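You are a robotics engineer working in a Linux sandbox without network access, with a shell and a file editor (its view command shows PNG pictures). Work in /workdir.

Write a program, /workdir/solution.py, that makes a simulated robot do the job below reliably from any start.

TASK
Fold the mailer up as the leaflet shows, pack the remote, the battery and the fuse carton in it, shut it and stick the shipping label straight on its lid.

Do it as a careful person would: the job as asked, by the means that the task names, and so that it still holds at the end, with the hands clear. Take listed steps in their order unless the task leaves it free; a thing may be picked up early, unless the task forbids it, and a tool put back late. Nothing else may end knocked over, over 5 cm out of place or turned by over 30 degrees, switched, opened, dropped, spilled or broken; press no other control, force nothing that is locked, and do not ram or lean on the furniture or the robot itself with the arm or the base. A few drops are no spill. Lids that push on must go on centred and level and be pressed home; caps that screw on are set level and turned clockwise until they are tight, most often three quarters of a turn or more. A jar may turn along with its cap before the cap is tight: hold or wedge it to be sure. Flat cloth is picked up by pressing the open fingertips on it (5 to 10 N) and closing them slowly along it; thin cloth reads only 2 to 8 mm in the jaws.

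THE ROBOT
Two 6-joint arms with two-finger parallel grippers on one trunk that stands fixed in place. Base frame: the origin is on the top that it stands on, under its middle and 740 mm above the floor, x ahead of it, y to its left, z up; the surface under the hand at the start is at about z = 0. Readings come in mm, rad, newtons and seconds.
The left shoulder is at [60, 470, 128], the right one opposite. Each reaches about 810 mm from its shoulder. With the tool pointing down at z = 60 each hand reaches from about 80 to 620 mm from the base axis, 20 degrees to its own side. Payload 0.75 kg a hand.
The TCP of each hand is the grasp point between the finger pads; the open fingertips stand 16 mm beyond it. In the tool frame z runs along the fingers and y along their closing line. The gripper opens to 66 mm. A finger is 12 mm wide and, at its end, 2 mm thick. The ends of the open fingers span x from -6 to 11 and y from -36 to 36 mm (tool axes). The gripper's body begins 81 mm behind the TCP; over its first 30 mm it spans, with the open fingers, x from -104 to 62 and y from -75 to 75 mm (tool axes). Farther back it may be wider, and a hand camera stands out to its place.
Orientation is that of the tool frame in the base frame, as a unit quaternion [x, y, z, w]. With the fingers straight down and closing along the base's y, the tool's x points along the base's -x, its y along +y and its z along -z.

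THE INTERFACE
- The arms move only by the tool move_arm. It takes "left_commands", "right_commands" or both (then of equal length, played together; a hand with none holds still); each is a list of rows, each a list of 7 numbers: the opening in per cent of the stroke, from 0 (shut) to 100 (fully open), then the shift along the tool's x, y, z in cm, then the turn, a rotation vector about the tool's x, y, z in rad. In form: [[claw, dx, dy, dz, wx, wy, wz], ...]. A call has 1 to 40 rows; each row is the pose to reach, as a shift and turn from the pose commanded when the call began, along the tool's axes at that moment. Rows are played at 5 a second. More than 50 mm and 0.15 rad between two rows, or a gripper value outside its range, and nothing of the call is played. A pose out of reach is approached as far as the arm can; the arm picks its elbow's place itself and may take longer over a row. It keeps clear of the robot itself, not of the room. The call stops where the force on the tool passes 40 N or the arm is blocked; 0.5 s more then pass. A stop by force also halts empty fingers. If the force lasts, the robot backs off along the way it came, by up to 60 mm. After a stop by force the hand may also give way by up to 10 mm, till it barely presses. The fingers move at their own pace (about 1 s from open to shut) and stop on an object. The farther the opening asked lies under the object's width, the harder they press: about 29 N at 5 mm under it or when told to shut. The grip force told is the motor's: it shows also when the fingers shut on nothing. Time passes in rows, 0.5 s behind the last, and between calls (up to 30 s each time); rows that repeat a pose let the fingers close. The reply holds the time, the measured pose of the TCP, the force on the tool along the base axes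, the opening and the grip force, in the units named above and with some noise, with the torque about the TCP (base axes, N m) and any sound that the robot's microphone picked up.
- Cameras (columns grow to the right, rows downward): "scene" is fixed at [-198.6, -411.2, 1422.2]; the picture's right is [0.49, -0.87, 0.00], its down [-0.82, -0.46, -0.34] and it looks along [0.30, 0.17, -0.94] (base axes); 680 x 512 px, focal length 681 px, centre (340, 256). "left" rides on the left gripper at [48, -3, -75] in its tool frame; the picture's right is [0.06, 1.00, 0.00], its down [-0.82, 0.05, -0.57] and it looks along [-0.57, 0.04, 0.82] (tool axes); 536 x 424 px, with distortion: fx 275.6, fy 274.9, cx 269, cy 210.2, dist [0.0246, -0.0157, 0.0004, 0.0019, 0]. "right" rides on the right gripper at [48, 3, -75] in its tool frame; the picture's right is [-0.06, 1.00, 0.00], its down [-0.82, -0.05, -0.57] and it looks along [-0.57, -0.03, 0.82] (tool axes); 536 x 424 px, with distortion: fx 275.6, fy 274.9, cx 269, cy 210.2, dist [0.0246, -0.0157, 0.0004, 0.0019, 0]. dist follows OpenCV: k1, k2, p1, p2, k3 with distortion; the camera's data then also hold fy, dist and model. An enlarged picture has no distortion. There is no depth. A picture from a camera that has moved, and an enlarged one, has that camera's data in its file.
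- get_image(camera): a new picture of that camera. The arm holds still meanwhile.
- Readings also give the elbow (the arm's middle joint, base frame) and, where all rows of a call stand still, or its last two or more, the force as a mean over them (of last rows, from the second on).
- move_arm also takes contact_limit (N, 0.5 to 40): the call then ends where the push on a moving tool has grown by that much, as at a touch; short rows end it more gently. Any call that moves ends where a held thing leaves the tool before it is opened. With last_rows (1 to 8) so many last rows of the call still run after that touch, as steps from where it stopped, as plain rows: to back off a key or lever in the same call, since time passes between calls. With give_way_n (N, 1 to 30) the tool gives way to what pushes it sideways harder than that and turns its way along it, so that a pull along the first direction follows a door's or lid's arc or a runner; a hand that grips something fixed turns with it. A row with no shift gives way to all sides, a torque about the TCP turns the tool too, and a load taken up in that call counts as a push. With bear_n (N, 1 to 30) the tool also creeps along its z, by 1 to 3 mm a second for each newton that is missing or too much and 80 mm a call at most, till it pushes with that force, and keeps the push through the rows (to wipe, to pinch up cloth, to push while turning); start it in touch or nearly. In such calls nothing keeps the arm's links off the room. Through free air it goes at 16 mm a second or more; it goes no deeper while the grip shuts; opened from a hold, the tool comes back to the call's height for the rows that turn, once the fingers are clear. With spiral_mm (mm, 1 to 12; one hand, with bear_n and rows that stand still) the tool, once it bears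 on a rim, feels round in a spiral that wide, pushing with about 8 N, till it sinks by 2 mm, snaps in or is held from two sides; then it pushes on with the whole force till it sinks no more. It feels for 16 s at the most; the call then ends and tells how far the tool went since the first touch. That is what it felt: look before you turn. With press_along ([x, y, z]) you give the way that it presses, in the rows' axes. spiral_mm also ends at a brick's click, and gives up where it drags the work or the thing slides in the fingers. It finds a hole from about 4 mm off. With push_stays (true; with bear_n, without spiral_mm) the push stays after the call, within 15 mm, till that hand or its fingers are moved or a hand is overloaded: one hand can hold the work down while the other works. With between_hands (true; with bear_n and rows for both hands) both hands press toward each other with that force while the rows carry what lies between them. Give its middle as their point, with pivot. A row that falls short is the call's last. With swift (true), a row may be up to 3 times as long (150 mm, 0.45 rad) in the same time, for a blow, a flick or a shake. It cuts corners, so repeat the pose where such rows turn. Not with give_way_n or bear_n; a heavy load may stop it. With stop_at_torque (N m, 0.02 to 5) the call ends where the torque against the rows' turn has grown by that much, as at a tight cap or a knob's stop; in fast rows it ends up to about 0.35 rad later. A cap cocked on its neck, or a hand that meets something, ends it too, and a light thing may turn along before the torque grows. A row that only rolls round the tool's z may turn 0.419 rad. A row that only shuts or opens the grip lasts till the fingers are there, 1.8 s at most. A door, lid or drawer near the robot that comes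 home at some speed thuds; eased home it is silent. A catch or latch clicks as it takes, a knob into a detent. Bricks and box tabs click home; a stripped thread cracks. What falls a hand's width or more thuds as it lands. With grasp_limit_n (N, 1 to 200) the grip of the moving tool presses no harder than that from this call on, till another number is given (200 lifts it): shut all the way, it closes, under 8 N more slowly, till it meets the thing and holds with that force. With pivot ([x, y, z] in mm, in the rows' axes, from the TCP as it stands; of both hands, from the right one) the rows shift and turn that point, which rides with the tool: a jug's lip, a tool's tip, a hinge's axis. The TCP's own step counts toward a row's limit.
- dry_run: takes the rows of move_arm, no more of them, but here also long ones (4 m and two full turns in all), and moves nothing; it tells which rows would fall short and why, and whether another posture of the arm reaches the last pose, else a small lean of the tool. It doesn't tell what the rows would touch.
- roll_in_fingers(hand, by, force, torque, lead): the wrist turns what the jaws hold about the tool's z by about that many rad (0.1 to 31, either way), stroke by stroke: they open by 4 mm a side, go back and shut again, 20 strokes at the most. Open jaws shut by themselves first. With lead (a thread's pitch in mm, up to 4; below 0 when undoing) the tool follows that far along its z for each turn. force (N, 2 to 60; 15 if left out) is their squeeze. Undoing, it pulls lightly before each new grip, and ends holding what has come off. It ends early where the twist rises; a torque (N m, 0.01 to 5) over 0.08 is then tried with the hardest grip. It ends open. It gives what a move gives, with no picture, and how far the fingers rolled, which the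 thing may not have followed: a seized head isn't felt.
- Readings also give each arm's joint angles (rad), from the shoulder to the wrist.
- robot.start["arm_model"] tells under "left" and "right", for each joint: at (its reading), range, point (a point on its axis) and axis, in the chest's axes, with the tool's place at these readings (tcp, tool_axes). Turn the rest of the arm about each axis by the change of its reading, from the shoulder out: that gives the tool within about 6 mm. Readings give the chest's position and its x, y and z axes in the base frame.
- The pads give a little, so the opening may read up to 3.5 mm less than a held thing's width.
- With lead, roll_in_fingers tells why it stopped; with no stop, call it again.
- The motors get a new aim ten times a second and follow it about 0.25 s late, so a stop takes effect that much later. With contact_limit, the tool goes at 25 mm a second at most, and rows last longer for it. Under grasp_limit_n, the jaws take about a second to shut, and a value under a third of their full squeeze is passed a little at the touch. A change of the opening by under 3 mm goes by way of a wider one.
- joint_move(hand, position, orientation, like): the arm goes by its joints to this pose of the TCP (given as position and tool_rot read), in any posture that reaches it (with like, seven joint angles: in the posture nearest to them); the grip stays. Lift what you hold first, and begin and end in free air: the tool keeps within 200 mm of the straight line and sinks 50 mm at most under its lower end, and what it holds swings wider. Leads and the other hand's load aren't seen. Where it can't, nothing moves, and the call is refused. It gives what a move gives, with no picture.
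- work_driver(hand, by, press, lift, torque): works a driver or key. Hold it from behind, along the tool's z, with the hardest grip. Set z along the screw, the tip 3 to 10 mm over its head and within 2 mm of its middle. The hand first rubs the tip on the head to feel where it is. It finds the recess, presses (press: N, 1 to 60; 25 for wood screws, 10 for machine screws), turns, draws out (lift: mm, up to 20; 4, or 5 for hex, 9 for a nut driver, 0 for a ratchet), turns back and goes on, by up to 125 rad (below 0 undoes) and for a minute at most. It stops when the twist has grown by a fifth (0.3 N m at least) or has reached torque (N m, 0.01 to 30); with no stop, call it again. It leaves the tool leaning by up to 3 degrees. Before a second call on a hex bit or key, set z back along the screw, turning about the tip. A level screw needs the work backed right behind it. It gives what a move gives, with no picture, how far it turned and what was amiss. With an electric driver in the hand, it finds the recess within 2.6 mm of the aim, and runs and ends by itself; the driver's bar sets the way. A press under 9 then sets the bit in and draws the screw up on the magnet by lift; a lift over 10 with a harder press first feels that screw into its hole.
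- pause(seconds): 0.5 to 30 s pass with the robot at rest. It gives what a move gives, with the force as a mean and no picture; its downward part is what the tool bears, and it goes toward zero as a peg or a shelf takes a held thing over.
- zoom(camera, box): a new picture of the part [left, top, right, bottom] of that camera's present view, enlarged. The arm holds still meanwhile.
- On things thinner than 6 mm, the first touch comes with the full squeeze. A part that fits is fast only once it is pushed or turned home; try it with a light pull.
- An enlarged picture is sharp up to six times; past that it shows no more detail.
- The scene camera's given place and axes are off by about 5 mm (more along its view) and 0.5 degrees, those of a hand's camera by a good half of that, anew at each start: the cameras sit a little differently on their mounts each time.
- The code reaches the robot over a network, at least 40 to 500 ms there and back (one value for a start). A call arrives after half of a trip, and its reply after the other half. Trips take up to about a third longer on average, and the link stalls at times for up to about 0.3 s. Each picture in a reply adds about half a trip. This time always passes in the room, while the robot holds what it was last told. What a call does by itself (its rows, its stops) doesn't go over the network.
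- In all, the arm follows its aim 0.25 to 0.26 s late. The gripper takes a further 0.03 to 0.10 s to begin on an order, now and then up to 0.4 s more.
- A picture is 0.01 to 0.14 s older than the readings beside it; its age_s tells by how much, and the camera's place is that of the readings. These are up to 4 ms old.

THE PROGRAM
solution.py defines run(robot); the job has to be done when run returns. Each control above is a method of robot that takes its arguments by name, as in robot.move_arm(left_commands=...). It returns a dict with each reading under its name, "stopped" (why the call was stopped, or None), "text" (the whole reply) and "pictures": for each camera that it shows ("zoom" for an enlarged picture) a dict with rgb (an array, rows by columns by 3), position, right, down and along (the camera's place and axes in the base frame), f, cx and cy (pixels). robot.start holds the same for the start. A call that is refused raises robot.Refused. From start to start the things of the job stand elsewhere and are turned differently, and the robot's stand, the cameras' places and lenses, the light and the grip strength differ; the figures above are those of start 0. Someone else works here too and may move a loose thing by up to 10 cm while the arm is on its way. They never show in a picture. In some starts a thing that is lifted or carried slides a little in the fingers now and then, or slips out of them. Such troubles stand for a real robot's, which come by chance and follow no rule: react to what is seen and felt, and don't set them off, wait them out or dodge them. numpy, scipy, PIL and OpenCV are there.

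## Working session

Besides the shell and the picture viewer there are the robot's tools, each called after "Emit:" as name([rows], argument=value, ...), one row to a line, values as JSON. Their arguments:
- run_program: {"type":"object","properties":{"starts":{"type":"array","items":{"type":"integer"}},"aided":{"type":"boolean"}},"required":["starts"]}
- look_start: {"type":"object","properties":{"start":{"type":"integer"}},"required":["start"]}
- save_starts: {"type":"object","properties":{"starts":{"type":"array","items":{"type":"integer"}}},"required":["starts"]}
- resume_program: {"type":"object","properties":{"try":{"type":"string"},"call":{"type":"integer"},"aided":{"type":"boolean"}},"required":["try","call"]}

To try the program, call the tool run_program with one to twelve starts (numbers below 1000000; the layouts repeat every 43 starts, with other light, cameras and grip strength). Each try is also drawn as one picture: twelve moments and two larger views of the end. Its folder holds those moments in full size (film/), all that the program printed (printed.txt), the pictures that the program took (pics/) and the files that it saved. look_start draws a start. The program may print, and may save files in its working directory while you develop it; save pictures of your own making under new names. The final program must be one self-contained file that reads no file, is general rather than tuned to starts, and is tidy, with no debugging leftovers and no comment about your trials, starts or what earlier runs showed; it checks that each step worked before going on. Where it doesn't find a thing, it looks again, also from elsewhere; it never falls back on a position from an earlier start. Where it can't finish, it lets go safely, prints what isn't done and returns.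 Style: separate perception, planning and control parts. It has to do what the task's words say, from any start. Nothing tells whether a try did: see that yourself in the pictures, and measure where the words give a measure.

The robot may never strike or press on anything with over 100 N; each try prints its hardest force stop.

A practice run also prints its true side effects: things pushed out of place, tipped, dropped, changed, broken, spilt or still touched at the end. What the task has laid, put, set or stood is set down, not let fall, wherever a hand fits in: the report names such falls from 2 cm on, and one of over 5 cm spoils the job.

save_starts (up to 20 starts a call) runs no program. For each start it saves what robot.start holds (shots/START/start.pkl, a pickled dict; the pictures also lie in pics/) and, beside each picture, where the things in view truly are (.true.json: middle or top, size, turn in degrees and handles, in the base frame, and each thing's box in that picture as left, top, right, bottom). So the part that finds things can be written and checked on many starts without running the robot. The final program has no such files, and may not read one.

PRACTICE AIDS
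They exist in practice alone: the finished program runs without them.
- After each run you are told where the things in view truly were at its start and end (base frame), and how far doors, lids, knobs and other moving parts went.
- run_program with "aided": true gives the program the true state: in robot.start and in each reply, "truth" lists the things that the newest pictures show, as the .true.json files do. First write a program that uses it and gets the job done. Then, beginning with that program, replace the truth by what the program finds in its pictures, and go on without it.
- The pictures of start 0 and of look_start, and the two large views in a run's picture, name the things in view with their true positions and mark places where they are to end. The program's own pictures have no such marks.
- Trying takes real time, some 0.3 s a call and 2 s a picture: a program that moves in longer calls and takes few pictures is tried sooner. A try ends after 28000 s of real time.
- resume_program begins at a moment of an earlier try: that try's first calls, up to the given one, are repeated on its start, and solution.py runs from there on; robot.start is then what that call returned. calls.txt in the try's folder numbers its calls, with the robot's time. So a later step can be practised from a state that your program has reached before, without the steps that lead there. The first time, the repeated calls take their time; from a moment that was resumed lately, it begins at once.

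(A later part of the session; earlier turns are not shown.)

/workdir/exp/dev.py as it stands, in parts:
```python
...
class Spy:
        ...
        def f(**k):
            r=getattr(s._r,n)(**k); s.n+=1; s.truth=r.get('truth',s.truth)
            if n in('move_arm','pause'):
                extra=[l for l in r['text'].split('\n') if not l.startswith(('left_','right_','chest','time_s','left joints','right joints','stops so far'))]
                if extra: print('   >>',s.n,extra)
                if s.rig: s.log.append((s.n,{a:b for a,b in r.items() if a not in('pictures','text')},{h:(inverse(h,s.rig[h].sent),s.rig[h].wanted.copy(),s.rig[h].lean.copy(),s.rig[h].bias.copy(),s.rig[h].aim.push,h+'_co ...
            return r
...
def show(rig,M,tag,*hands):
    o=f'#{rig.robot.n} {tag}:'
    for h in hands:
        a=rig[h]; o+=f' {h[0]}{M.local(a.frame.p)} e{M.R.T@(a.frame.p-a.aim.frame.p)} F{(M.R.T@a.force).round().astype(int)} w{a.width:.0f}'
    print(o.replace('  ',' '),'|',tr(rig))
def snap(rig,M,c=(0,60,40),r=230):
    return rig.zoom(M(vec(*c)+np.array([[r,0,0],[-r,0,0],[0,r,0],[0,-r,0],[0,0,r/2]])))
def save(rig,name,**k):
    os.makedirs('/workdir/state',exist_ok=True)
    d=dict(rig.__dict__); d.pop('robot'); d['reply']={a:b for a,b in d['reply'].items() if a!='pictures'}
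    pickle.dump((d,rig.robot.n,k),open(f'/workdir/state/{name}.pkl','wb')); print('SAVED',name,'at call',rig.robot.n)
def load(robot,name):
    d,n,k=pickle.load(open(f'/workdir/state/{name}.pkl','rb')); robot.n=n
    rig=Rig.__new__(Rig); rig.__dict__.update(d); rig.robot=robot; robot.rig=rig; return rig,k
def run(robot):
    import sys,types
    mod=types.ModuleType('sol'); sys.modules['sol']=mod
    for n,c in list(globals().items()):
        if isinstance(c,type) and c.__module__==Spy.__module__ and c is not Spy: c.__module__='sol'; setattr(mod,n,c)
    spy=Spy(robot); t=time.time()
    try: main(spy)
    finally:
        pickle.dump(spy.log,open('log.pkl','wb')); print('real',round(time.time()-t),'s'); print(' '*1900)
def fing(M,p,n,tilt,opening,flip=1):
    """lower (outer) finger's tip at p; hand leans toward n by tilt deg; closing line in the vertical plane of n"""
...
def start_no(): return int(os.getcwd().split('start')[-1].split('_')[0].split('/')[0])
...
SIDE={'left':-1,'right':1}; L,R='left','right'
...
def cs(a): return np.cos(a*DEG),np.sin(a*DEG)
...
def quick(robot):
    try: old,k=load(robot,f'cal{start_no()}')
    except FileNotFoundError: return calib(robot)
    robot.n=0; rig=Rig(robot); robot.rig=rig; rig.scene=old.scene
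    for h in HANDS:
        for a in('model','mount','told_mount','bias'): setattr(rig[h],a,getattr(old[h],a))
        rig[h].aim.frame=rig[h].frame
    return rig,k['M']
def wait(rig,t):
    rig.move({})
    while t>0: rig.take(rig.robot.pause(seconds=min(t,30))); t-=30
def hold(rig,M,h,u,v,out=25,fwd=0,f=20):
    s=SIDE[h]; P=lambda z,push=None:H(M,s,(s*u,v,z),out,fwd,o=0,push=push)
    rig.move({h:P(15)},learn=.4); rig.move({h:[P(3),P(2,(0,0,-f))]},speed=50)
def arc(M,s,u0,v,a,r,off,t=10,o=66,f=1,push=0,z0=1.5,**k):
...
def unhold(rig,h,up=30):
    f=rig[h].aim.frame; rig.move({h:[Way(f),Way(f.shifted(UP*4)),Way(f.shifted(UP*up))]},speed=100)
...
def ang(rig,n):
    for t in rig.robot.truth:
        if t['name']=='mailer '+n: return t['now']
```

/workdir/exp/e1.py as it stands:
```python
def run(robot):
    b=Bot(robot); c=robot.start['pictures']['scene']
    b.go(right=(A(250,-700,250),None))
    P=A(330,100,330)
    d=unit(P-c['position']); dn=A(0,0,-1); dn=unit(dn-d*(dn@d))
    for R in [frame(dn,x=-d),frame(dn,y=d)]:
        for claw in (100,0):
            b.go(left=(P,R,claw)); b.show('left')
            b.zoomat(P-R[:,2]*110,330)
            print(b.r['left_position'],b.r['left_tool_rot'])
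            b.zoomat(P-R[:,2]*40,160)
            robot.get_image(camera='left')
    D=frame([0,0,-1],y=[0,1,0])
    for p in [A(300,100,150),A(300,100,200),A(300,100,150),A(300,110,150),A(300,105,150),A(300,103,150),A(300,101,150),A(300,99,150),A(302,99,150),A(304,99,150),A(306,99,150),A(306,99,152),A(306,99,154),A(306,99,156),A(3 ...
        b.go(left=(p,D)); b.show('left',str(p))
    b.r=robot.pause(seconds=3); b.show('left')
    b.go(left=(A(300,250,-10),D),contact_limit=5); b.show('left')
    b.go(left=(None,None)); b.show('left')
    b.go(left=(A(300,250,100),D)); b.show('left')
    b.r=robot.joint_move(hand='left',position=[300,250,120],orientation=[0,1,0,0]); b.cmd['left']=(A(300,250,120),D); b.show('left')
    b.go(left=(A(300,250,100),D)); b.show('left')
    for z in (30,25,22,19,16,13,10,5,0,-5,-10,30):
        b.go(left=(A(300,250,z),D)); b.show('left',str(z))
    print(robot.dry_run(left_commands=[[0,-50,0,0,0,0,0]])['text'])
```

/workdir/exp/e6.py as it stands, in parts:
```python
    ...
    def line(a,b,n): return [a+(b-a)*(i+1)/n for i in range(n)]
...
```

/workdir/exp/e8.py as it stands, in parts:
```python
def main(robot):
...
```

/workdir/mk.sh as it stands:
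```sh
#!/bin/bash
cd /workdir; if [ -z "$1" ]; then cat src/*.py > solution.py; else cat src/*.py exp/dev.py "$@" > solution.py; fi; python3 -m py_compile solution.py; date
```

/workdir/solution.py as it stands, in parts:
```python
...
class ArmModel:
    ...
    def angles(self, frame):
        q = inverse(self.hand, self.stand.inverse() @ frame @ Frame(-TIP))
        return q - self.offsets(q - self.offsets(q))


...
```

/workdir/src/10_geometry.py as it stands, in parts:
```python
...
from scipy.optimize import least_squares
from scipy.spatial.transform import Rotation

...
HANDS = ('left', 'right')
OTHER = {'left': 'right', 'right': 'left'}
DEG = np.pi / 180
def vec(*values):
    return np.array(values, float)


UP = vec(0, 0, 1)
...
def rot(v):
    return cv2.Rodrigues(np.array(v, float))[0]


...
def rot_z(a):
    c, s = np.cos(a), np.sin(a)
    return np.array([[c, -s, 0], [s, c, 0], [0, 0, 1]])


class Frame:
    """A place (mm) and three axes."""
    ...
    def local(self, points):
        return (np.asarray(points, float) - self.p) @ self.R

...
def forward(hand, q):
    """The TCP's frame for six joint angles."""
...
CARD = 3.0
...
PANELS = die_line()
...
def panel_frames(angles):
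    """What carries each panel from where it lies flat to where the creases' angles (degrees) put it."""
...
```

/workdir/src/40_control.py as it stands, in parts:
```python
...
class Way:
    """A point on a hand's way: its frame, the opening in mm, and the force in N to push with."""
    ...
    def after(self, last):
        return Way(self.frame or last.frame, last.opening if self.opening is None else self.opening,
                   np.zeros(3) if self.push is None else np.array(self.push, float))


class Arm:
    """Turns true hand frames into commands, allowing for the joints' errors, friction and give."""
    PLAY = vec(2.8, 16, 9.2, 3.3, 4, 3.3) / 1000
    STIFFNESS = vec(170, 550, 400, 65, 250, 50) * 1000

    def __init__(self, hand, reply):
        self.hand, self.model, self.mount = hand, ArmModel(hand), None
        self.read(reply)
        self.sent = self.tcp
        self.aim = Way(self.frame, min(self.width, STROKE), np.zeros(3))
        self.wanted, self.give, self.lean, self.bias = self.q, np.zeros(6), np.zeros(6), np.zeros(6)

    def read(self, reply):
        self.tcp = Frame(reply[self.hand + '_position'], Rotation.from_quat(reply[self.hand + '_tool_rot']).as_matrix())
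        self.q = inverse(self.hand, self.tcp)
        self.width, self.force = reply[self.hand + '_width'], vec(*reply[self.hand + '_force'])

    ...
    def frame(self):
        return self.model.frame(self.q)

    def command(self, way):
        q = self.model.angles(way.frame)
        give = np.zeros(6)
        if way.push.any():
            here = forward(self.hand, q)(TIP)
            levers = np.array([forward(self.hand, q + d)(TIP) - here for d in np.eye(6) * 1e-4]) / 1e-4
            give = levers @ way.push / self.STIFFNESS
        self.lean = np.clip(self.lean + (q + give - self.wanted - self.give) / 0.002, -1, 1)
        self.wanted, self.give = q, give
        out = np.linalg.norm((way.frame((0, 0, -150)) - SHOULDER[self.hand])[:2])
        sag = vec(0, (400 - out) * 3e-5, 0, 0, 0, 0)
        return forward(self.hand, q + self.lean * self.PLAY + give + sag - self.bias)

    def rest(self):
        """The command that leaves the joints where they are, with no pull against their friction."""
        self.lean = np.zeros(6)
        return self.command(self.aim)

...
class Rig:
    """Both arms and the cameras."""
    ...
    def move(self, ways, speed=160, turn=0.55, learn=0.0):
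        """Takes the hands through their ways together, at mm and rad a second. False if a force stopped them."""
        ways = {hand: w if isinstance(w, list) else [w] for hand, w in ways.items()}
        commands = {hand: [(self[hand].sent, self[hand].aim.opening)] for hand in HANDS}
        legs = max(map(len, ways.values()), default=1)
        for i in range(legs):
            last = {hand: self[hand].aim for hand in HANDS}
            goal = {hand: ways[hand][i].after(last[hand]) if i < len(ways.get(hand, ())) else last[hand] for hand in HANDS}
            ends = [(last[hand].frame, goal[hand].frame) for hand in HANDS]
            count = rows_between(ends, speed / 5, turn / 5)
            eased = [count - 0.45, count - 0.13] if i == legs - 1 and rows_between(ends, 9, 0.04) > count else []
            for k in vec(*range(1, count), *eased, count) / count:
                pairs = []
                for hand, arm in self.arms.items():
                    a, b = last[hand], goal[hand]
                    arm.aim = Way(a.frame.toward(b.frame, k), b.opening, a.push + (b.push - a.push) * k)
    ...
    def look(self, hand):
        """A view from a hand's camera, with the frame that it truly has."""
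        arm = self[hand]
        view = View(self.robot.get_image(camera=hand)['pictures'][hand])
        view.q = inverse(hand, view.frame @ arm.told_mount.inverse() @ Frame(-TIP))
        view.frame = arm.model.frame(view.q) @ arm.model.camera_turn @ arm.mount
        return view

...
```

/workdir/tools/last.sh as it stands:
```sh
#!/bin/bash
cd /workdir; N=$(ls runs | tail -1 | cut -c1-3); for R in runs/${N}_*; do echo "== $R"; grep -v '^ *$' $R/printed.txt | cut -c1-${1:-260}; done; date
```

```bash
cd /workdir; python3 - <<'E'
s=open('src/40_control.py').read()
s=s.replace("vec(170, 550, 400, 65, 250, 50)","vec(170, 270, 320, 65, 200, 50)")
s=s.replace("""        self.lean = np.clip(self.lean + (q + give - self.wanted - self.give) / 0.002, -1, 1)
        self.wanted, self.give = q, give
""","""        pressing_in_place = way.push.any() and np.allclose(q, self.wanted, atol=1e-6)
        self.lean = np.clip(self.lean + (q - self.wanted) / 0.0015, -1, 1) * (not pressing_in_place)
        self.wanted = q
""")
s=s.replace("self.wanted, self.give, self.lean, self.bias = self.q, np.zeros(6), np.zeros(6), np.zeros(6)","self.wanted, self.lean, self.bias = self.q, np.zeros(6), np.zeros(6)")
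open('src/40_control.py','w').write(s)
s=open('exp/dev.py').read()
s=s.replace("rig.move({h:[P(3),P(2,(0,0,-f))]},speed=50)","rig.move({h:[P(2.5),P(2.5,(0,0,-f/2)),P(2.5,(0,0,-f))]},speed=50)").replace("fwd=0,f=20","fwd=0,f=22").replace("s*F*.7","s*F*.4")
s=s.replace("    try: main(spy)\n","    try: main(spy)\n    except AssertionError as e:\n        import traceback; print('ASSERT',traceback.extract_tb(e.__traceback__)[-1].line[-60:])\n")
s=s.replace("print(' '*1900)","print('\\n'*1990)")
open('exp/dev.py','w').write(s)
E
./mk.sh exp/e8.py
```

```text
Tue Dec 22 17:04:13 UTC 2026
```

Emit:
run_program(starts=[22,65,108], aided=true)

```text
start 22: the program ran to its end; ended at 110 s after 30 calls; force stops 0; side effects: return mailer front is still touched; picture: runs/015_start22/film.png
truly, at the start (base frame, mm): mailer middle [288.0, 51.0, 2.0], turned -89.0 degrees; remote middle [536.0, 276.0, 8.0], turned 75.0 degrees; mailer inside top [292.0, 51.0, 3.0], turned -89.0 degrees; battery middle [314.0, 396.0, 8.0], turned -126.0 degrees; fuse carton middle [160.0, 280.0, 8.0], turned -49.0 degrees; shipping label middle [275.0, -359.0, 75.0], turned -71.0 degrees; mailer right back ear middle [384.0, -69.0, 2.0], turned to 0.0 degrees (shut 90.0, open 0.0); mailer right outer wall middle [291.0, -83.0, 2.0], turned to -0.0 degrees (shut 90.0, open 0.0); mailer right wall top middle [292.0, -122.0, 2.0], turned to 0.0 degrees (shut 90.0, open 0.0); mailer back wall middle [383.0, 53.0, 2.0], turned to -0.0 degrees (shut 90.0, open 0.0); mailer right inner wall middle [293.0, -160.0, 2.0], turned to 0.0 degrees (shut 90.0, open 0.0); mailer right lid wing middle [478.0, -59.0, 2.0], turned to 0.0 degrees (shut 90.0, open 0.0); mailer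 right front ear middle [198.0, -72.0, 2.0], turned to -0.0 degrees (shut 90.0, open 0.0); mailer lid middle [476.0, 55.0, 2.0], turned to -0.0 degrees (shut 90.0, open 0.0); mailer front wall middle [194.0, 49.0, 2.0], turned to 0.0 degrees (shut 90.0, open 0.0); mailer left inner wall middle [284.0, 262.0, 2.0], turned to 0.0 degrees (shut 90.0, open 0.0)
truly, at the end (base frame, mm): mailer middle [288.0, 51.0, 2.0], turned -89.0 degrees; remote middle [536.0, 276.0, 8.0], turned 75.0 degrees; mailer inside top [292.0, 51.0, 3.0], turned -89.0 degrees; battery middle [314.0, 396.0, 8.0], turned -126.0 degrees; fuse carton middle [160.0, 280.0, 8.0], turned -49.0 degrees; shipping label middle [275.0, -359.0, 75.0], turned -71.0 degrees; mailer front wall middle [194.0, 49.0, 2.0], turned to 0.0 degrees (shut 90.0, open 0.0); mailer right front ear middle [198.0, -71.0, 9.0], turned to 17.0 degrees (shut 90.0, open 0.0); mailer left front ear middle [193.0, 171.0, 2.0], turned to 0.0 degrees (shut 90.0, open 0.0); mailer right outer wall middle [291.0, -83.0, 2.0], turned to 0.0 degrees (shut 90.0, open 0.0); mailer left outer wall middle [286.0, 185.0, 2.0], turned to 0.0 degrees (shut 90.0, open 0.0); mailer right wall top middle [292.0, -122.0, 2.0], turned to -0.0 degrees (shut 90.0, open 0.0); mailer left wall top middle [285.0, 224.0, 2.0], turned to -0.0 degrees (shut 90.0, open 0.0); mailer right inner wall middle [293.0, -160.0, 2.0], turned to -0.0 degrees (shut 90.0, open 0.0); mailer left inner wall middle [284.0, 262.0, 2.0], turned to -0.0 degrees (shut 90.0, open 0.0); mailer back wall middle [383.0, 53.0, 2.0], turned to -0.0 degrees (shut 90.0, open 0.0)
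truly, parts that move: mailer right back ear turns from 90 (shut) to 0 (open) degrees: 0 at the start, 0 to 0 on the way, -0 at the end; mailer right outer wall turns from 90 (shut) to 0 (open) degrees: -0 at the start, -0 to -0 on the way, 0 at the end; mailer right wall top turns from 90 (shut) to 0 (open) degrees: 0 at the start, 0 to 0 on the way, -0 at the end; mailer back wall turns from 90 (shut) to 0 (open) degrees: -0 at the start, -0 to -0 on the way, -0 at the end; mailer right inner wall turns from 90 (shut) to 0 (open) degrees: 0 at the start, 0 to 0 on the way, -0 at the end; mailer right lid wing turns from 90 (shut) to 0 (open) degrees: 0 at the start, 0 to 0 on the way, 0 at the end; mailer right front ear turns from 90 (shut) to 0 (open) degrees: -0 at the start, -0 to 83.9 on the way, 17 at the end; mailer lid turns from 90 (shut) to 0 (open) degrees: -0 at the start, -0 to -0 on the way, -0 at the end
e=82
#21 back: r[104.8 -92.7 17.2] e[ 2.3 -2.7 -8.9] F[-4 1 1] w66 | M[288, 51, 2] -89 t0 rfe=48
#23 free 20: r[104.3 -92.3 21.1] e[ 1.8 -2.3 -5. ] F[-3 0 -2] w66 | M[288, 51, 2] -89 t0 rfe=48
#24 open: r[136.3 -89.4  7.7] e[ 0.5 0.6 -4.1] F[-2 0 1] w0 | M[288, 51, 2] -89 t0 rfe=6
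#25 back: r[ 84.1 -89.7 42. ] e[-0.6 0.3 -0.4] F[ 8 -1 -1] w0 | M[288, 51, 2] -89 t0 rfe=23
#29 back after 20: r[ 84.4 -91.1 41.5] e[-0.4 -1.1 -0.9] F[ 7 -2 0] w0 | M[288, 51, 2] -89 t0 rfe=17
SAVED e8_22 at call 30
real 221 s

start 65: the program ran to its end; ended at 54 s after 32 calls; force stops 0; side effects: return mailer is still touched; picture: runs/015_start65/film.png
truly, at the start (base frame, mm): mailer middle [288.0, 51.0, 2.0], turned -89.0 degrees; remote middle [536.0, 276.0, 8.0], turned 75.0 degrees; mailer inside top [292.0, 51.0, 3.0], turned -89.0 degrees; battery middle [314.0, 396.0, 8.0], turned -126.0 degrees; fuse carton middle [160.0, 280.0, 8.0], turned -49.0 degrees; shipping label middle [275.0, -359.0, 75.0], turned -71.0 degrees; mailer right back ear middle [384.0, -69.0, 2.0], turned to 0.0 degrees (shut 90.0, open 0.0); mailer right outer wall middle [291.0, -83.0, 2.0], turned to -0.0 degrees (shut 90.0, open 0.0); mailer back wall middle [383.0, 53.0, 2.0], turned to -0.0 degrees (shut 90.0, open 0.0); mailer right wall top middle [292.0, -122.0, 2.0], turned to 0.0 degrees (shut 90.0, open 0.0); mailer right lid wing middle [478.0, -59.0, 2.0], turned to 0.0 degrees (shut 90.0, open 0.0); mailer right inner wall middle [293.0, -160.0, 2.0], turned to 0.0 degrees (shut 90.0, open 0.0); mailer lid middle [476.0, 55.0, 2.0], turned to -0.0 degrees (shut 90.0, open 0.0); mailer right front ear middle [198.0, -72.0, 2.0], turned to -0.0 degrees (shut 90.0, open 0.0); mailer front wall middle [194.0, 49.0, 2.0], turned to 0.0 degrees (shut 90.0, open 0.0); mailer left back ear middle [379.0, 174.0, 2.0], turned to 0.0 degrees (shut 90.0, open 0.0)
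truly, at the end (base frame, mm): mailer middle [291.0, 52.0, 2.0], turned -87.0 degrees; remote middle [536.0, 276.0, 8.0], turned 75.0 degrees; mailer inside top [295.0, 52.0, 3.0], turned -87.0 degrees; battery middle [314.0, 396.0, 8.0], turned -126.0 degrees; fuse carton middle [160.0, 280.0, 8.0], turned -49.0 degrees; shipping label middle [275.0, -359.0, 75.0], turned -71.0 degrees; mailer right outer wall middle [298.0, -82.0, 2.0], turned to 0.0 degrees (shut 90.0, open 0.0); mailer left outer wall middle [284.0, 186.0, 2.0], turned to 0.0 degrees (shut 90.0, open 0.0); mailer right back ear middle [389.0, -45.0, 27.0], turned to 74.3 degrees (shut 90.0, open 0.0); mailer right wall top middle [300.0, -121.0, 2.0], turned to -0.0 degrees (shut 90.0, open 0.0); mailer back wall middle [386.0, 57.0, 2.0], turned to 0.6 degrees (shut 90.0, open 0.0); mailer left back ear middle [378.0, 178.0, 2.0], turned to 0.2 degrees (shut 90.0, open 0.0); mailer left wall top middle [282.0, 224.0, 2.0], turned to -0.0 degrees (shut 90.0, open 0.0); mailer front wall middle [197.0, 47.0, 2.0], turned to 0.1 degrees (shut 90.0, open 0.0); mailer left front ear middle [192.0, 168.0, 2.0], turned to 0.1 degrees (shut 90.0, open 0.0); mailer right front ear middle [205.0, -74.0, 2.0], turned to 0.0 degrees (shut 90.0, open 0.0)
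truly, parts that move: mailer right back ear turns from 90 (shut) to 0 (open) degrees: 0 at the start, 0 to 145.1 on the way, 74.3 at the end; mailer right outer wall turns from 90 (shut) to 0 (open) degrees: -0 at the start, -0 to -0 on the way, 0 at the end; mailer back wall turns from 90 (shut) to 0 (open) degrees: -0 at the start, -0.2 to 14.5 on the way, 0.6 at the end; mailer right wall top turns from 90 (shut) to 0 (open) degrees: 0 at the start, 0 to 0 on the way, -0 at the end; mailer right lid wing turns from 90 (shut) to 0 (open) degrees: 0 at the start, 0 to 0.2 on the way, 0.2 at the end; mailer right inner wall turns from 90 (shut) to 0 (open) degrees: 0 at the start, 0 to 0 on the way, -0 at the end; mailer lid turns from 90 (shut) to 0 (open) degrees: -0 at the start, -0 to 0.2 on the way, 0.2 at the end; mailer right front ear turns from 90 (shut) to 0 (open) degrees: -0 at the start, -0 to -0 on the way, 0 at the end
 grip: r[ 87.5 100.  55.4] e[-7.5 -0.5 18.2] F[ 6 -8 14] w0 | M[291, 52, 2] -87 t0 rbe=92
#25 wall 44.449999999999996: r[95.1 65.7 50.9] e[ 0.1 1.2 -4.9] F[-9 5 -2] w0 | M[291, 52, 2] -87 t0 rbe=74
#26 wall 88.0: r[94.1 25.4 41.8] e[-0.9 -0.1 -2.9] F[-7 4 -1] w0 | M[291, 52, 2] -87 t0 rbe=74
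#28 released: r[94. 25.1 41.8] e[-1. -0.3 -2.9] F[-6 3 -2] w51 | M[291, 52, 2] -87 t0 rbe=74
#30 +2s: r[94.3 25. 42.1] e[-0.7 -0.5 -2.6] F[-3 1 -1] w51 | M[291, 52, 2] -87 t0 rbe=74
SAVED e8_65 at call 32
real 115 s

start 108: the program ran to its end; ended at 38 s after 27 calls; force stops 0; side effects: return mailer is still touched; return mailer right inner is still touched; picture: runs/015_start108/film.png
truly, at the start (base frame, mm): mailer middle [288.0, 51.0, 2.0], turned -89.0 degrees; remote middle [536.0, 276.0, 8.0], turned 75.0 degrees; mailer inside top [292.0, 51.0, 3.0], turned -89.0 degrees; battery middle [314.0, 396.0, 8.0], turned -126.0 degrees; fuse carton middle [160.0, 280.0, 8.0], turned -49.0 degrees; mailer right back ear middle [384.0, -69.0, 2.0], turned to 0.0 degrees (shut 90.0, open 0.0); mailer right outer wall middle [291.0, -83.0, 2.0], turned to -0.0 degrees (shut 90.0, open 0.0); mailer right wall top middle [292.0, -122.0, 2.0], turned to 0.0 degrees (shut 90.0, open 0.0); mailer back wall middle [383.0, 53.0, 2.0], turned to -0.0 degrees (shut 90.0, open 0.0); mailer right inner wall middle [293.0, -160.0, 2.0], turned to 0.0 degrees (shut 90.0, open 0.0); mailer right lid wing middle [478.0, -59.0, 2.0], turned to 0.0 degrees (shut 90.0, open 0.0); mailer right front ear middle [198.0, -72.0, 2.0], turned to -0.0 degrees (shut 90.0, open 0.0); mailer lid middle [476.0, 55.0, 2.0], turned to -0.0 degrees (shut 90.0, open 0.0); mailer front wall middle [194.0, 49.0, 2.0], turned to 0.0 degrees (shut 90.0, open 0.0); mailer left inner wall middle [284.0, 262.0, 2.0], turned to 0.0 degrees (shut 90.0, open 0.0); mailer left wall top middle [285.0, 224.0, 2.0], turned to 0.0 degrees (shut 90.0, open 0.0)
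truly, at the end (base frame, mm): mailer middle [289.0, 52.0, 2.0], turned -89.0 degrees; remote middle [536.0, 276.0, 8.0], turned 75.0 degrees; mailer inside top [293.0, 52.0, 3.0], turned -89.0 degrees; battery middle [314.0, 396.0, 8.0], turned -126.0 degrees; fuse carton middle [160.0, 280.0, 8.0], turned -49.0 degrees; shipping label middle [275.0, -359.0, 75.0], turned -71.0 degrees; mailer right inner wall middle [292.0, -55.0, 111.0], turned to -28.4 degrees (shut 90.0, open 0.0); mailer left outer wall middle [286.0, 186.0, 2.0], turned to 0.3 degrees (shut 90.0, open 0.0); mailer right wall top middle [292.0, -42.0, 76.0], turned to 1.8 degrees (shut 90.0, open 0.0); mailer left wall top middle [285.0, 225.0, 2.0], turned to -0.0 degrees (shut 90.0, open 0.0); mailer left back ear middle [379.0, 176.0, 2.0], turned to 0.4 degrees (shut 90.0, open 0.0); mailer left front ear middle [193.0, 171.0, 2.0], turned to 0.4 degrees (shut 90.0, open 0.0); mailer right outer wall middle [292.0, -44.0, 37.0], turned to 93.6 degrees (shut 90.0, open 0.0); mailer back wall middle [384.0, 54.0, 2.0], turned to 0.0 degrees (shut 90.0, open 0.0); mailer front wall middle [195.0, 49.0, 2.0], turned to 0.0 degrees (shut 90.0, open 0.0); mailer left inner wall middle [284.0, 263.0, 2.0], turned to -0.0 degrees (shut 90.0, open 0.0)
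truly, parts that move: mailer right back ear turns from 90 (shut) to 0 (open) degrees: 0 at the start, 0 to 0 on the way, 0 at the end; mailer right outer wall turns from 90 (shut) to 0 (open) degrees: -0 at the start, -0.1 to 146 on the way, 93.6 at the end; mailer right wall top turns from 90 (shut) to 0 (open) degrees: 0 at the start, -10.8 to 6.4 on the way, 1.8 at the end; mailer back wall turns from 90 (shut) to 0 (open) degrees: -0 at the start, -0 to -0 on the way, 0 at the end; mailer right inner wall turns from 90 (shut) to 0 (open) degrees: 0 at the start, -82.1 to 62.7 on the way, -28.4 at the end; mailer right lid wing turns from 90 (shut) to 0 (open) degrees: 0 at the start, 0 to 0 on the way, 0 at the end; mailer right front ear turns from 90 (shut) to 0 (open) degrees: -0 at the start, -0 to -0 on the way, 0 at the end; mailer lid turns from 90 (shut) to 0 (open) degrees: -0 at the start, -0 to -0 on the way, -0 at the end
2] -88 t0 riw=-63 row=113 rwt=-5
#22 (80, 25, 22): r[85.  1.8 31.9] e[-6.  1.8 6.9] F[-12  4 14] w37 | M[289, 52, 2] -88 t0 riw=-64 row=116 rwt=-6
#23 (90, 25, 0): r[87.2 3. 46. ] e[-7.8 3. 21. ] F[-9 5 13] w24 | M[289, 52, 2] -88 t0 riw=-46 row=107 rwt=-3
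#24 (90, 25, 0): r[87.3 3. 46.1] e[-7.7 3. 21.1] F[-10  5 14] w24 | M[289, 52, 2] -88 t0 riw=-46 row=107 rwt=-3
#26 free: r[ 96.1  1.7 136.6] e[ 1.1 1.7 -3.4] F[ 0 0 -4] w50 | M[289, 52, 2] -89 t0 riw=-28 row=94 rwt=2
SAVED e8_108 at call 27
real 87 s
```

```bash
cd /workdir; tools/last.sh 220
```

```text
== runs/015_start108
#6 edge: r[212.2 -1.8  4.8] e[ 1.6 -1.8 -0.9] F[16 -5 5] w66 | M[289, 51, 2] -89 t0
#7 lift: r[168.9 -1.2 69.8] e[ 3.3 -1.2 -3. ] F[10 -5 8] w66 | M[289, 51, 2] -89 t0 riw=63 rwt=6
#8 lift: r[170.1  0.4 83.8] e[ 0.1 0.4 -1.3] F[ 0 -1 -4] w66 | M[289, 51, 2] -89 t0 riw=28
#9 off: r[224.  -0.6 20.6] e[-0.4 -0.6 0.3] F[-2 1 3] w66 | M[289, 51, 2] -89 t0 riw=28
    q [ 50.  14. 120.  27.  32.  26.] [ 43.   6. 126.  30.  35.  23.]
#10 under: r[198.  -0.1 42.4] e[ 0.6 -0.1 0.1] F[-1 0 -4] w66 | M[289, 51, 2] -89 t0 riw=30 row=3 rwt=1
#11 (210, 65): r[206.3 -1.8 65.7] e[-3.7 -1.8 0.7] F[-11  5 -4] w3 | M[288, 51, 2] -89 t0 riw=39 row=12 rwt=5
#12 (180, 98): r[184.  -0.6 96.7] e[ 4. -0.6 -1.3] F[10 -7 0] w2 | M[289, 51, 2] -89 t0 riw=30 row=34 rwt=4
#13 (140, 118): r[141.7  0.6 124.7] e[1.7 0.6 6.7] F[12 -6 9] w5 | M[289, 52, 2] -88 t0 riw=20 row=62
#14 (100, 122): r[100.5  0.4 126.3] e[0.5 0.4 4.3] F[ 6 -5 2] w2 | M[289, 52, 2] -88 t0 riw=-33 row=107 rwt=-8
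#15 (70, 110): r[ 70.7  0.2 111.2] e[0.7 0.2 1.2] F[ 7 -4 0] w2 | M[289, 52, 2] -88 t0 riw=-54 row=131 rwt=-11
#16 (53, 78): r[51.9 -0.1 96.6] e[-1.1 -0.1 18.6] F[17 -8 16] w3 | M[289, 52, 2] -88 t0 riw=-82 row=146 rwt=6
#18 (50, 74, 66): r[83.1 0.3 75.3] e[0.1 0.3 1.3] F[ 8 -4 -2] w66 | M[289, 52, 2] -88 t0 riw=-33 row=96
#19 (52, 58, 66): r[85.3 0.7 59.5] e[0.3 0.7 1.5] F[-1 0 2] w66 | M[289, 52, 2] -88 t0 riw=-36 row=96
#20 (58, 40, 60): r[88.8 1.5 42.2] e[0.8 1.5 2.2] F[-1 -1 4] w60 | M[289, 52, 2] -88 t0 riw=-49 row=102 rwt=-2
#21 (70, 30, 40): r[89.8 1.4 32.7] e[-0.2 1.4 2.7] F[-1 1 4] w40 | M[289, 52, 2] -88 t0 riw=-63 row=113 rwt=-5
#22 (80, 25, 22): r[85.  1.8 31.9] e[-6.  1.8 6.9] F[-12  4 14] w37 | M[289, 52, 2] -88 t0 riw=-64 row=116 rwt=-6
#23 (90, 25, 0): r[87.2 3. 46. ] e[-7.8 3. 21. ] F[-9 5 13] w24 | M[289, 52, 2] -88 t0 riw=-46 row=107 rwt=-3
#24 (90, 25, 0): r[87.3 3. 46.1] e[-7.7 3. 21.1] F[-10  5 14] w24 | M[289, 52, 2] -88 t0 riw=-46 row=107 rwt=-3
#26 free: r[ 96.1  1.7 136.6] e[ 1.1 1.7 -3.4] F[ 0 0 -4] w50 | M[289, 52, 2] -89 t0 riw=-28 row=94 rwt=2
SAVED e8_108 at call 27
real 87 s
== runs/015_start22
#6 edge: r[114.4 -91.3  6.1] e[-1.1 -1.3 0.3] F[13 -4 3] w66 | M[288, 51, 2] -89 t0
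#7 lift: r[ 97.6 -91.4 45.2] e[ 3.6 -1.4 -4.7] F[14 -2 4] w66 | M[288, 51, 2] -89 t0 rfe=46
#8 lift: r[102.1 -89.8 57.5] e[ 0.7 0.2 -3. ] F[-8 3 -1] w66 | M[288, 51, 2] -89 t0 rfe=18
#9 off: r[130.6 -89.8 19.1] e[ 1.2 0.2 -1.2] F[-6 3 -2] w66 | M[288, 51, 2] -89 t0 rfe=18
#10 90: r[ 67.1 -89.5 53.4] e[ 1.2 0.5 -0.5] F[ 7 -3 0] w66 | M[288, 51, 2] -89 t0 rfe=84
#12 held 0: r[ 67.7 -87.9 52.2] e[ 1.8 2.1 -1.7] F[-1 1 0] w66 | M[288, 51, 2] -89 t0 rfe=83
#13 back: r[103.8 -90.5 19.5] e[ 1.3 -0.5 -6.6] F[-2 1 2] w66 | M[288, 51, 2] -89 t0 rfe=43
#16 held 10: r[ 67.1 -88.7 51.5] e[ 1.2 1.3 -2.4] F[ 2 -1 -1] w66 | M[288, 51, 2] -89 t0 rfe=84
#17 back: r[104. -89.9 18.9] e[ 1.5 0.1 -7.2] F[-3 1 0] w66 | M[288, 51, 2] -89 t0 rfe=48
#20 held 30: r[ 68.1 -90.1 52.7] e[ 2.2 -0.1 -1.2] F[ 1 1 -1] w66 | M[288, 51, 2] -89 t0 rfe=82
#21 back: r[104.8 -92.7 17.2] e[ 2.3 -2.7 -8.9] F[-4 1 1] w66 | M[288, 51, 2] -89 t0 rfe=48
#23 free 20: r[104.3 -92.3 21.1] e[ 1.8 -2.3 -5. ] F[-3 0 -2] w66 | M[288, 51, 2] -89 t0 rfe=48
#24 open: r[136.3 -89.4  7.7] e[ 0.5 0.6 -4.1] F[-2 0 1] w0 | M[288, 51, 2] -89 t0 rfe=6
#25 back: r[ 84.1 -89.7 42. ] e[-0.6 0.3 -0.4] F[ 8 -1 -1] w0 | M[288, 51, 2] -89 t0 rfe=23
#29 back after 20: r[ 84.4 -91.1 41.5] e[-0.4 -1.1 -0.9] F[ 7 -2 0] w0 | M[288, 51, 2] -89 t0 rfe=17
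SAVED e8_22 at call 30
real 221 s
== runs/015_start65
#6 edge: r[115.3 87.5  5.3] e[-0.2 -2.5 -0.4] F[17 -7 5] w66 | M[288, 51, 2] -89 t0
#7 lift: r[97.4 89.5 45.5] e[ 3.5 -0.5 -4.4] F[16 -7 8] w66 | M[289, 51, 2] -89 t0 rbe=47
#8 lift: r[102.6 89.9 53.7] e[ 1.2 -0.1 -6.8] F[-8 7 -1] w66 | M[289, 51, 2] -89 t0 rbe=20
#9 off: r[128.9 88.1 15.5] e[-0.5 -1.9 -4.8] F[-6 6 -2] w66 | M[289, 51, 2] -89 t0 rbe=20
#10 90: r[66.8 90. 52.8] e[ 0.9 0. -1.1] F[ 8 -6 -1] w66 | M[289, 51, 2] -89 t0 rbe=86
#11 150: r[28.9 92.7 38. ] e[-1.7 2.7 2.8] F[ 2 -1 2] w66 | M[289, 51, 2] -89 t0 rbe=145
#12 free: r[101.  91.3 60.1] e[-1.  1.3 0.1] F[ 8 -6 -2] w66 | M[289, 51, 2] -89 t0 rbe=74
#13 grip: r[ 93.1 101.6 38.2] e[-1.9 0.6 1.7] F[ 6 -7 -1] w2 | M[289, 51, 2] -89 t0 rbe=89
#17 wall 22.5: r[97. 90.6 42.6] e[ 2.  6.2 -7.3] F[-10 10 -3] w2 | M[286, 50, 2] -91 t0 bw=7 rbe=90
#18 wall 45.0: r[101.7 74.3 46.9] e[ 6.7 10.3 -9. ] F[-7 11 -5] w2 | M[281, 49, 2] -94 t0 bw=14 rbe=90
#20 released: r[94.9 64.6 51.1] e[-0.1 0.6 -4.8] F[-7 4 -1] w50 | M[281, 49, 2] -94 t0 rbe=74
#22 +2s: r[94.5 64.7 51.7] e[-0.5 0.8 -4.2] F[-1 0 0] w50 | M[281, 49, 2] -94 t0 rbe=74
#24 grip: r[ 87.5 100.  55.4] e[-7.5 -0.5 18.2] F[ 6 -8 14] w0 | M[291, 52, 2] -87 t0 rbe=92
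#25 wall 44.449999999999996: r[95.1 65.7 50.9] e[ 0.1 1.2 -4.9] F[-9 5 -2] w0 | M[291, 52, 2] -87 t0 rbe=74
#26 wall 88.0: r[94.1 25.4 41.8] e[-0.9 -0.1 -2.9] F[-7 4 -1] w0 | M[291, 52, 2] -87 t0 rbe=74
#28 released: r[94. 25.1 41.8] e[-1. -0.3 -2.9] F[-6 3 -2] w51 | M[291, 52, 2] -87 t0 rbe=74
#30 +2s: r[94.3 25. 42.1] e[-0.7 -0.5 -2.6] F[-3 1 -1] w51 | M[291, 52, 2] -87 t0 rbe=74
SAVED e8_65 at call 32
real 115 s
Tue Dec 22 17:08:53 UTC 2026
```

```bash
cd /workdir
cat > src/30_planning.py <<'E'
# ======================================================================
# Planning
# ======================================================================
JOINT_LOW, JOINT_HIGH = vec(-3.0, -1.75, 0.3, -3.0, 0.25, -3.0), vec(3.0, 1.17, 3.0, 3.0, 2.15, 3.0)
DOWN = np.diag([1., -1, -1])


def hand_axes(lean, camera):
    """The axes of a hand that leans toward (x, y) by so many degrees, with its camera on the side of this bearing."""
    return rot(vec(-lean[1], lean[0], 0) * DEG) @ rot_z(camera * DEG) @ DOWN


class Solid:
    """A convex body, as its faces and as points along its edges."""

    def __init__(self, corners, step=14):
        hull = ConvexHull(corners)
        self.faces = np.unique(hull.equations.round(4), axis=0)
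        edges = {tuple(sorted(pair)) for face in hull.simplices for pair in zip(face, np.roll(face, 1))}
        self.points = np.unique(np.concatenate([
            np.linspace(a, b, int(np.linalg.norm(b - a) / step) + 2) for a, b in hull.points[list(edges), :]]).round(2), axis=0)

    def gap(self, points):
        return (points @ self.faces[:, :3].T + self.faces[:, 3]).max(1).min()


def corners(xs, ys, zs):
    return [(x, y, z) for x in xs for y in ys for z in zs]


FINGER = np.array(corners((-5, 5), (0, 1.5), [0]) + corners((-25, 20), (6, 27), [-55])
                  + corners((-31, 25), (8, 27), [-69]) + corners((-21, 15), (10, 27), [-90]))
FINGERS = {s: Solid(FINGER * (1, s, 1)) for s in (1, -1)}
GRIPPER = [Solid(corners((-21, 15), (-75, 75), (-114, -90))), Solid(corners((-33, 33), (-33, 33), (-235, -114))),
           Solid(corners((15, 59), (-23, 23), (-130, -85))), Solid(corners((-107, 0), (-21, 21), (-155, -115)))]


def hand_parts(frame, opening):
    return ([(frame, solid) for solid in GRIPPER]
            + [(frame @ Frame((0, s * opening / 2, 0)), solid) for s, solid in FINGERS.items()])


def gap_between(parts, others):
    """About how far two sets of placed solids are apart; below zero where they overlap."""
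    gaps = []
    for some, rest in ((parts, others), (others, parts)):
        points = np.concatenate([frame(solid.points) for frame, solid in some])
        gaps += [solid.gap(frame.local(points)) for frame, solid in rest]
    return min(gaps)


PANEL_SOLIDS = {name: Solid([(u, v, z) for u, v in panel[3] for z in (0, CARD)], 8) for name, panel in PANELS.items()}


E
sed -i 's/^from scipy.spatial.transform import Rotation/from scipy.spatial import ConvexHull\nfrom scipy.spatial.transform import Rotation/' src/10_geometry.py
python3 - <<'E'
s=open('/workdir/src/40_control.py').read()
s=s.replace('''    def rest(self):''','''    def route(self, ways):
        """The ways in full, with one put in wherever the wrist has to roll the long way round."""
        route = [self.aim]
        for way in ways:
            last, way = route[-1], way.after(route[-1])
            a, b = self.model.angles(last.frame), self.model.angles(way.frame)
            if abs(a[3] + a[5] - b[3] - b[5]) > 2.4:
                route.append(Way(Frame((last.frame.p + way.frame.p) / 2, self.model.frame((a + b) / 2).R), way.opening, way.push))
            route.append(way)
        return route[1:]

    def rest(self):''')
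s=s.replace("ways = {hand: w if isinstance(w, list) else [w] for hand, w in ways.items()}","ways = {hand: self[hand].route(w if isinstance(w, list) else [w]) for hand, w in ways.items()}")
s=s.replace("ways[hand][i].after(last[hand]) if","ways[hand][i] if")
open('/workdir/src/40_control.py','w').write(s)
E
cat >> exp/dev.py <<'E'
class Bench:
    """ways in the mailer's frame, given for the right hand and mirrored for the left"""
    def __init__(b,rig,M): b.rig,b.M=rig,M; b.angles={}
    def way(b,h,p,lean=(0,0),cam=-90,o=0,n=None,push=None):
        s=SIDE[h]; m=vec(s,1,1); Rm=hand_axes((s*lean[0],lean[1]),90-s*(90-cam)); p=vec(*p)*m
        if n is not None: p=p-Rm[:,1]*np.sign(Rm[:2,1]@(vec(*n[:2])*m[:2]))*o/2
        return Way(b.M@Frame(p,Rm),o,None if push is None else b.M.R@(vec(*push)*m))
    def mv(b,h,w,**k):
        ok=b.rig.move({h:w},**k); assert ok
    def sh(b,t,*h): show(b.rig,b.M,t,*h)
    def hold(b,h,u,v,lean=(25,0),cam=-90,f=22,z=20):
        P=lambda z,push=None:b.way(h,(u,v,z),lean,cam,push=push)
        b.mv(h,[P(z),P(15)],learn=.4); b.mv(h,[P(2.5),P(2.5,(0,0,-f/2)),P(2.5,(0,0,-f))],speed=50)
    def swing(b,h,P0,n,a,r,off,lean,cam,o=66,push=0,side=(0,0)):
        c,s=cs(a); n=vec(*n,0); rad=n*c+UP*s
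        return b.way(h,vec(*P0,1.5)+rad*r+off*(n*s-UP*c),n[:2]*lean+side,cam,o,n,-push*rad if push else None)
    def lift(b,h,P0,n,r,cam,top=55,F=11,lean=lambda a:10,gap=6,z=20,t=0,side=(0,0)):
        rig=b.rig; o=OTHER[h]; down=rig[o].aim.push*UP; n3=vec(*n,0)
        W=lambda r,z,push=None:b.way(h,vec(*P0,z)+n3*r,n3[:2]*10+side,cam,66,n,push)
        b.mv(h,[W(r+gap,z),W(r+gap,10)],learn=.4)
        last=W(r-1,0,-F*n3-5*UP)
        rig.move({h:[W(r+gap,0,-5*UP),W(r,0,-5*UP),last],o:[Way(None,None,down)]*2+[Way(None,None,down-.4*last.push*(1,1,0))]},speed=30); b.sh('edge',h)
        b.mv(h,[b.swing(h,P0,n,a,r-1,1.3,lean(a),cam,push=F,side=side) for a in (1.5,5,*np.linspace(10,top,int(top/9)))],speed=45); b.sh('lift',h)
        if t: wait(rig,t)
        rig.move({h:b.swing(h,P0,n,top,r+gap,1.3,lean(top),cam,side=side),o:Way(None,None,down)},speed=80); b.sh('let',h)
E
cat > tools/dry.py <<'E'
"""plays solution.py on a perfect robot; reports clearances and joint limits per call"""
import sys,os,pickle,numpy as np
start=int(sys.argv[1]); os.makedirs(f'/tmp/dry/start{start}',exist_ok=True)
src=open('/workdir/solution.py').read(); os.chdir(f'/tmp/dry/start{start}')
G={'__name__':'sol0'}; exec(compile(src,'solution.py','exec',optimize=1),G); globals().update({k:v for k,v in G.items() if k[0]!='_'})
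class Fake:
    class Refused(Exception): pass
    def __init__(s):
        s.start=pickle.load(open(f'/workdir/shots/{start%43}/start.pkl','rb')); s.t=0
    def reply(s):
        r=dict(s.start); r['stopped']=None; r['text']='time_s'
        for h in HANDS:
            F=forward(h,RIG[0][h].wanted); r[h+'_position']=F.p; r[h+'_tool_rot']=Rotation.from_matrix(F.R).as_quat(); r[h+'_width']=RIG[0][h].aim.opening
        return r
    def move_arm(s,**k): s.t+=len(k['left_commands'])/5+.8; return s.reply()
    def pause(s,seconds): s.t+=seconds; return s.reply()
RIG=[None]; trace=[]; fake=Fake(); BENCH=[None]
oc=Arm.command
def command(a,w):
    r=oc(a,w); trace.append((a.hand,w,a.wanted)); return r
Arm.command=command
om=Rig.move
def move(rig,ways,**k):
    RIG[0]=rig; trace.clear(); r=om(rig,ways,**k); o=''
    P={h:[(w,q) for hh,w,q in trace if hh==h] for h in HANDS}
    g=min(gap_between(hand_parts(a.frame,a.opening),hand_parts(b.frame,b.opening)) for (a,_),(b,_) in zip(*P.values()))
    if g<15: o+=f' HANDS {g:.0f}'
    for h in ways:
        Q=np.array([q for _,q in P[h]])
        for j in range(6):
            if Q[:,j].min()<JOINT_LOW[j]+.08 or Q[:,j].max()>JOINT_HIGH[j]: o+=f' {h[0]}q{j} {Q[:,j].min():.2f}..{Q[:,j].max():.2f}'
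        if len(Q)>1 and np.abs(np.diff(Q,axis=0)).max()>.35: o+=f' {h[0]}jump {np.abs(np.diff(Q,axis=0)).max():.2f}'
        z=min(w.frame(s.points)[:,2].min() for w,_ in P[h] for s in GRIPPER)
        if z<20: o+=f' {h[0]}low {z:.0f}'
        b=BENCH[0]
        if b:
            fr=panel_frames(b.angles)
            for n in PANELS:
                if np.allclose(fr[n].R,np.eye(3)): continue
                g=min(gap_between(hand_parts(w.frame,w.opening),[(b.M@fr[n],PANEL_SOLIDS[n])]) for w,_ in P[h])
                if g<4: o+=f' {h[0]}:{n} {g:.0f}'
    if o:
        import traceback; fs=[f for f in traceback.extract_stack() if f.filename=='solution.py']; f=[f for f in fs if f.name not in('mv','both')][-1]
        print(f'#{rig.robot.n} {f.name}: {src.splitlines()[f.lineno-1].strip()[:50]} ->',o)
    return r
Rig.move=move
ob=Bench.__init__
def bi(b,*a): ob(b,*a); BENCH[0]=b
Bench.__init__=bi
Rig.look=Rig.zoom=lambda *a,**k:None
G['show']=G['save']=lambda *a,**k:None; G['DRY']=True
import builtins; G['print']=lambda *a:builtins.print(*a) if str(a[0]).strip() else None
G['run'](fake); print('sim time',round(fake.t))
E
cat >> exp/dev.py <<'E'
DRY=False
def now(b,n,guess):
    if DRY: return guess
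    a=ang(b.rig,n)
    if a is None: snap(b.rig,b.M); a=ang(b.rig,n)
    return guess if a is None else a
E
cat > exp/e10.py <<'E'
def back_wall(b,top):
    rig=b.rig
    rig.move({R:b.way(R,(106,135,70),(0,10),-180,66,(0,1)),L:b.way(L,(-60,-35,60),(25,-20))})
    b.hold(L,-60,-35,(25,-20)); rig.look(R)
    b.lift(R,(107,59),(0,1),67.3,-180,80,lean=lambda a:10-a*.45,gap=4.5,t=3)
    b.mv(R,b.way(R,(150,40,110),(10,-20),-180,66,(0,1)))
    a=b.angles['back']=now(b,'back wall',35); b.sh('rest'); assert a>15
    unhold(rig,L); b.hold(L,200,0,(20,0))
    P=lambda a,u,off=6:b.swing(R,(u,59),(0,1),a,140,off,15,-90,0,side=(55,0))
    b.mv(R,[b.way(R,(200,90,120),(30,0),-90,0),P(a,175,30),P(a,122,30)]); b.sh('under',R); b.angles['back']=0
    b.mv(R,[P(x,122,np.interp(x,(40,90),(25,5))) for x in np.linspace(a+15,top,7)],speed=110); b.sh('over',R); snap(rig,b.M)
    wait(rig,4)
    b.mv(R,[P(x,122) for x in np.linspace(top-15,75,4)]+[P(75,190)]); b.angles['back']=88; b.sh('rest',R)
def front_wall(b,top):
    rig=b.rig; unhold(rig,L)
    rig.move({R:[b.way(R,(190,-60,120),(25,0)),b.way(R,(60,-136,60),(0,-10),0,66,(0,-1))]})
    b.hold(L,-10,20,(35,-5),90); rig.look(R)
    b.lift(R,(60,-59),(0,-1),70.5,0)
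    a=now(b,'front wall',20); assert a>10
    A=lambda a:b.swing(R,(75,-59),(0,-1),a,56,1.5,22,0)
    b.mv(R,[b.way(R,(75,-140,z),(0,-22),0,66,(0,-1)) for z in (55,6)])
    unhold(rig,L); b.hold(L,70,20,(30,-10),90)
    b.mv(R,[A(4)]+[A(x) for x in np.linspace(25,top,8)],speed=80); b.sh('over',R); wait(rig,4)
    b.mv(R,[A(x) for x in np.linspace(top-20,65,4)]); b.angles['front']=88; b.sh('rest',R)
    b.mv(R,b.way(R,(75,-90,100),(0,-22),0,66,(0,-1)))
def main(robot):
    rig,M=quick(robot); var=(start_no()-22)//43; b=Bench(rig,M)
    back_wall(b,(140,146,152)[var]); save(rig,f'back{start_no()}',M=M)
    front_wall(b,(140,146,152)[var]); snap(rig,M); save(rig,f'walls{start_no()}',M=M)
E
./mk.sh exp/e10.py; python3 tools/dry.py 22
```

```text
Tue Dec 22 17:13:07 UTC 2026
#6 lift: b.mv(h,[b.swing(h,P0,n,a,r-1,1.3,lean(a),cam,push= ->  HANDS 2 rq5 2.41..3.01
#7 wait: rig.move({}) ->  HANDS 2
#9 lift: rig.move({h:b.swing(h,P0,n,top,r+gap,1.3,lean(top) ->  HANDS 2
#10 back_wall: b.mv(R,b.way(R,(150,40,110),(10,-20),-180,66,(0,1) ->  HANDS 8
#14 back_wall: b.mv(R,[b.way(R,(200,90,120),(30,0),-90,0),P(a,175 ->  r:('wing', 1) -3
#21 hold: b.mv(h,[P(z),P(15)],learn=.4); b.mv(h,[P(2.5),P(2. ->  HANDS 11 l:back 2 l:lid -10 l:('back ear', -1) 4 l:('wing', -1) -11
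#22 hold: b.mv(h,[P(z),P(15)],learn=.4); b.mv(h,[P(2.5),P(2. ->  l:back -6 l:lid -7 l:('wing', -1) 2
#23 lift: b.mv(h,[W(r+gap,z),W(r+gap,10)],learn=.4) ->  HANDS 10
#24 lift: rig.move({h:[W(r+gap,0,-5*UP),W(r,0,-5*UP),last],o ->  HANDS 4 l:back -6 l:lid -7 l:('wing', -1) 3
#25 lift: b.mv(h,[b.swing(h,P0,n,a,r-1,1.3,lean(a),cam,push= ->  HANDS 4
#26 lift: rig.move({h:b.swing(h,P0,n,top,r+gap,1.3,lean(top) ->  l:back -6 l:lid -7 l:('wing', -1) 3
#28 unhold: f=rig[h].aim.frame; rig.move({h:[Way(f),Way(f.shif ->  l:back -6 l:lid -8 l:('wing', -1) 2
#29 hold: b.mv(h,[P(z),P(15)],learn=.4); b.mv(h,[P(2.5),P(2. ->  lq4 0.33..0.41 l:lid -7 l:('wing', -1) -6
#30 hold: b.mv(h,[P(z),P(15)],learn=.4); b.mv(h,[P(2.5),P(2. ->  lq4 0.29..0.31 l:('wing', -1) -3
real 1 s
sim time 89
```

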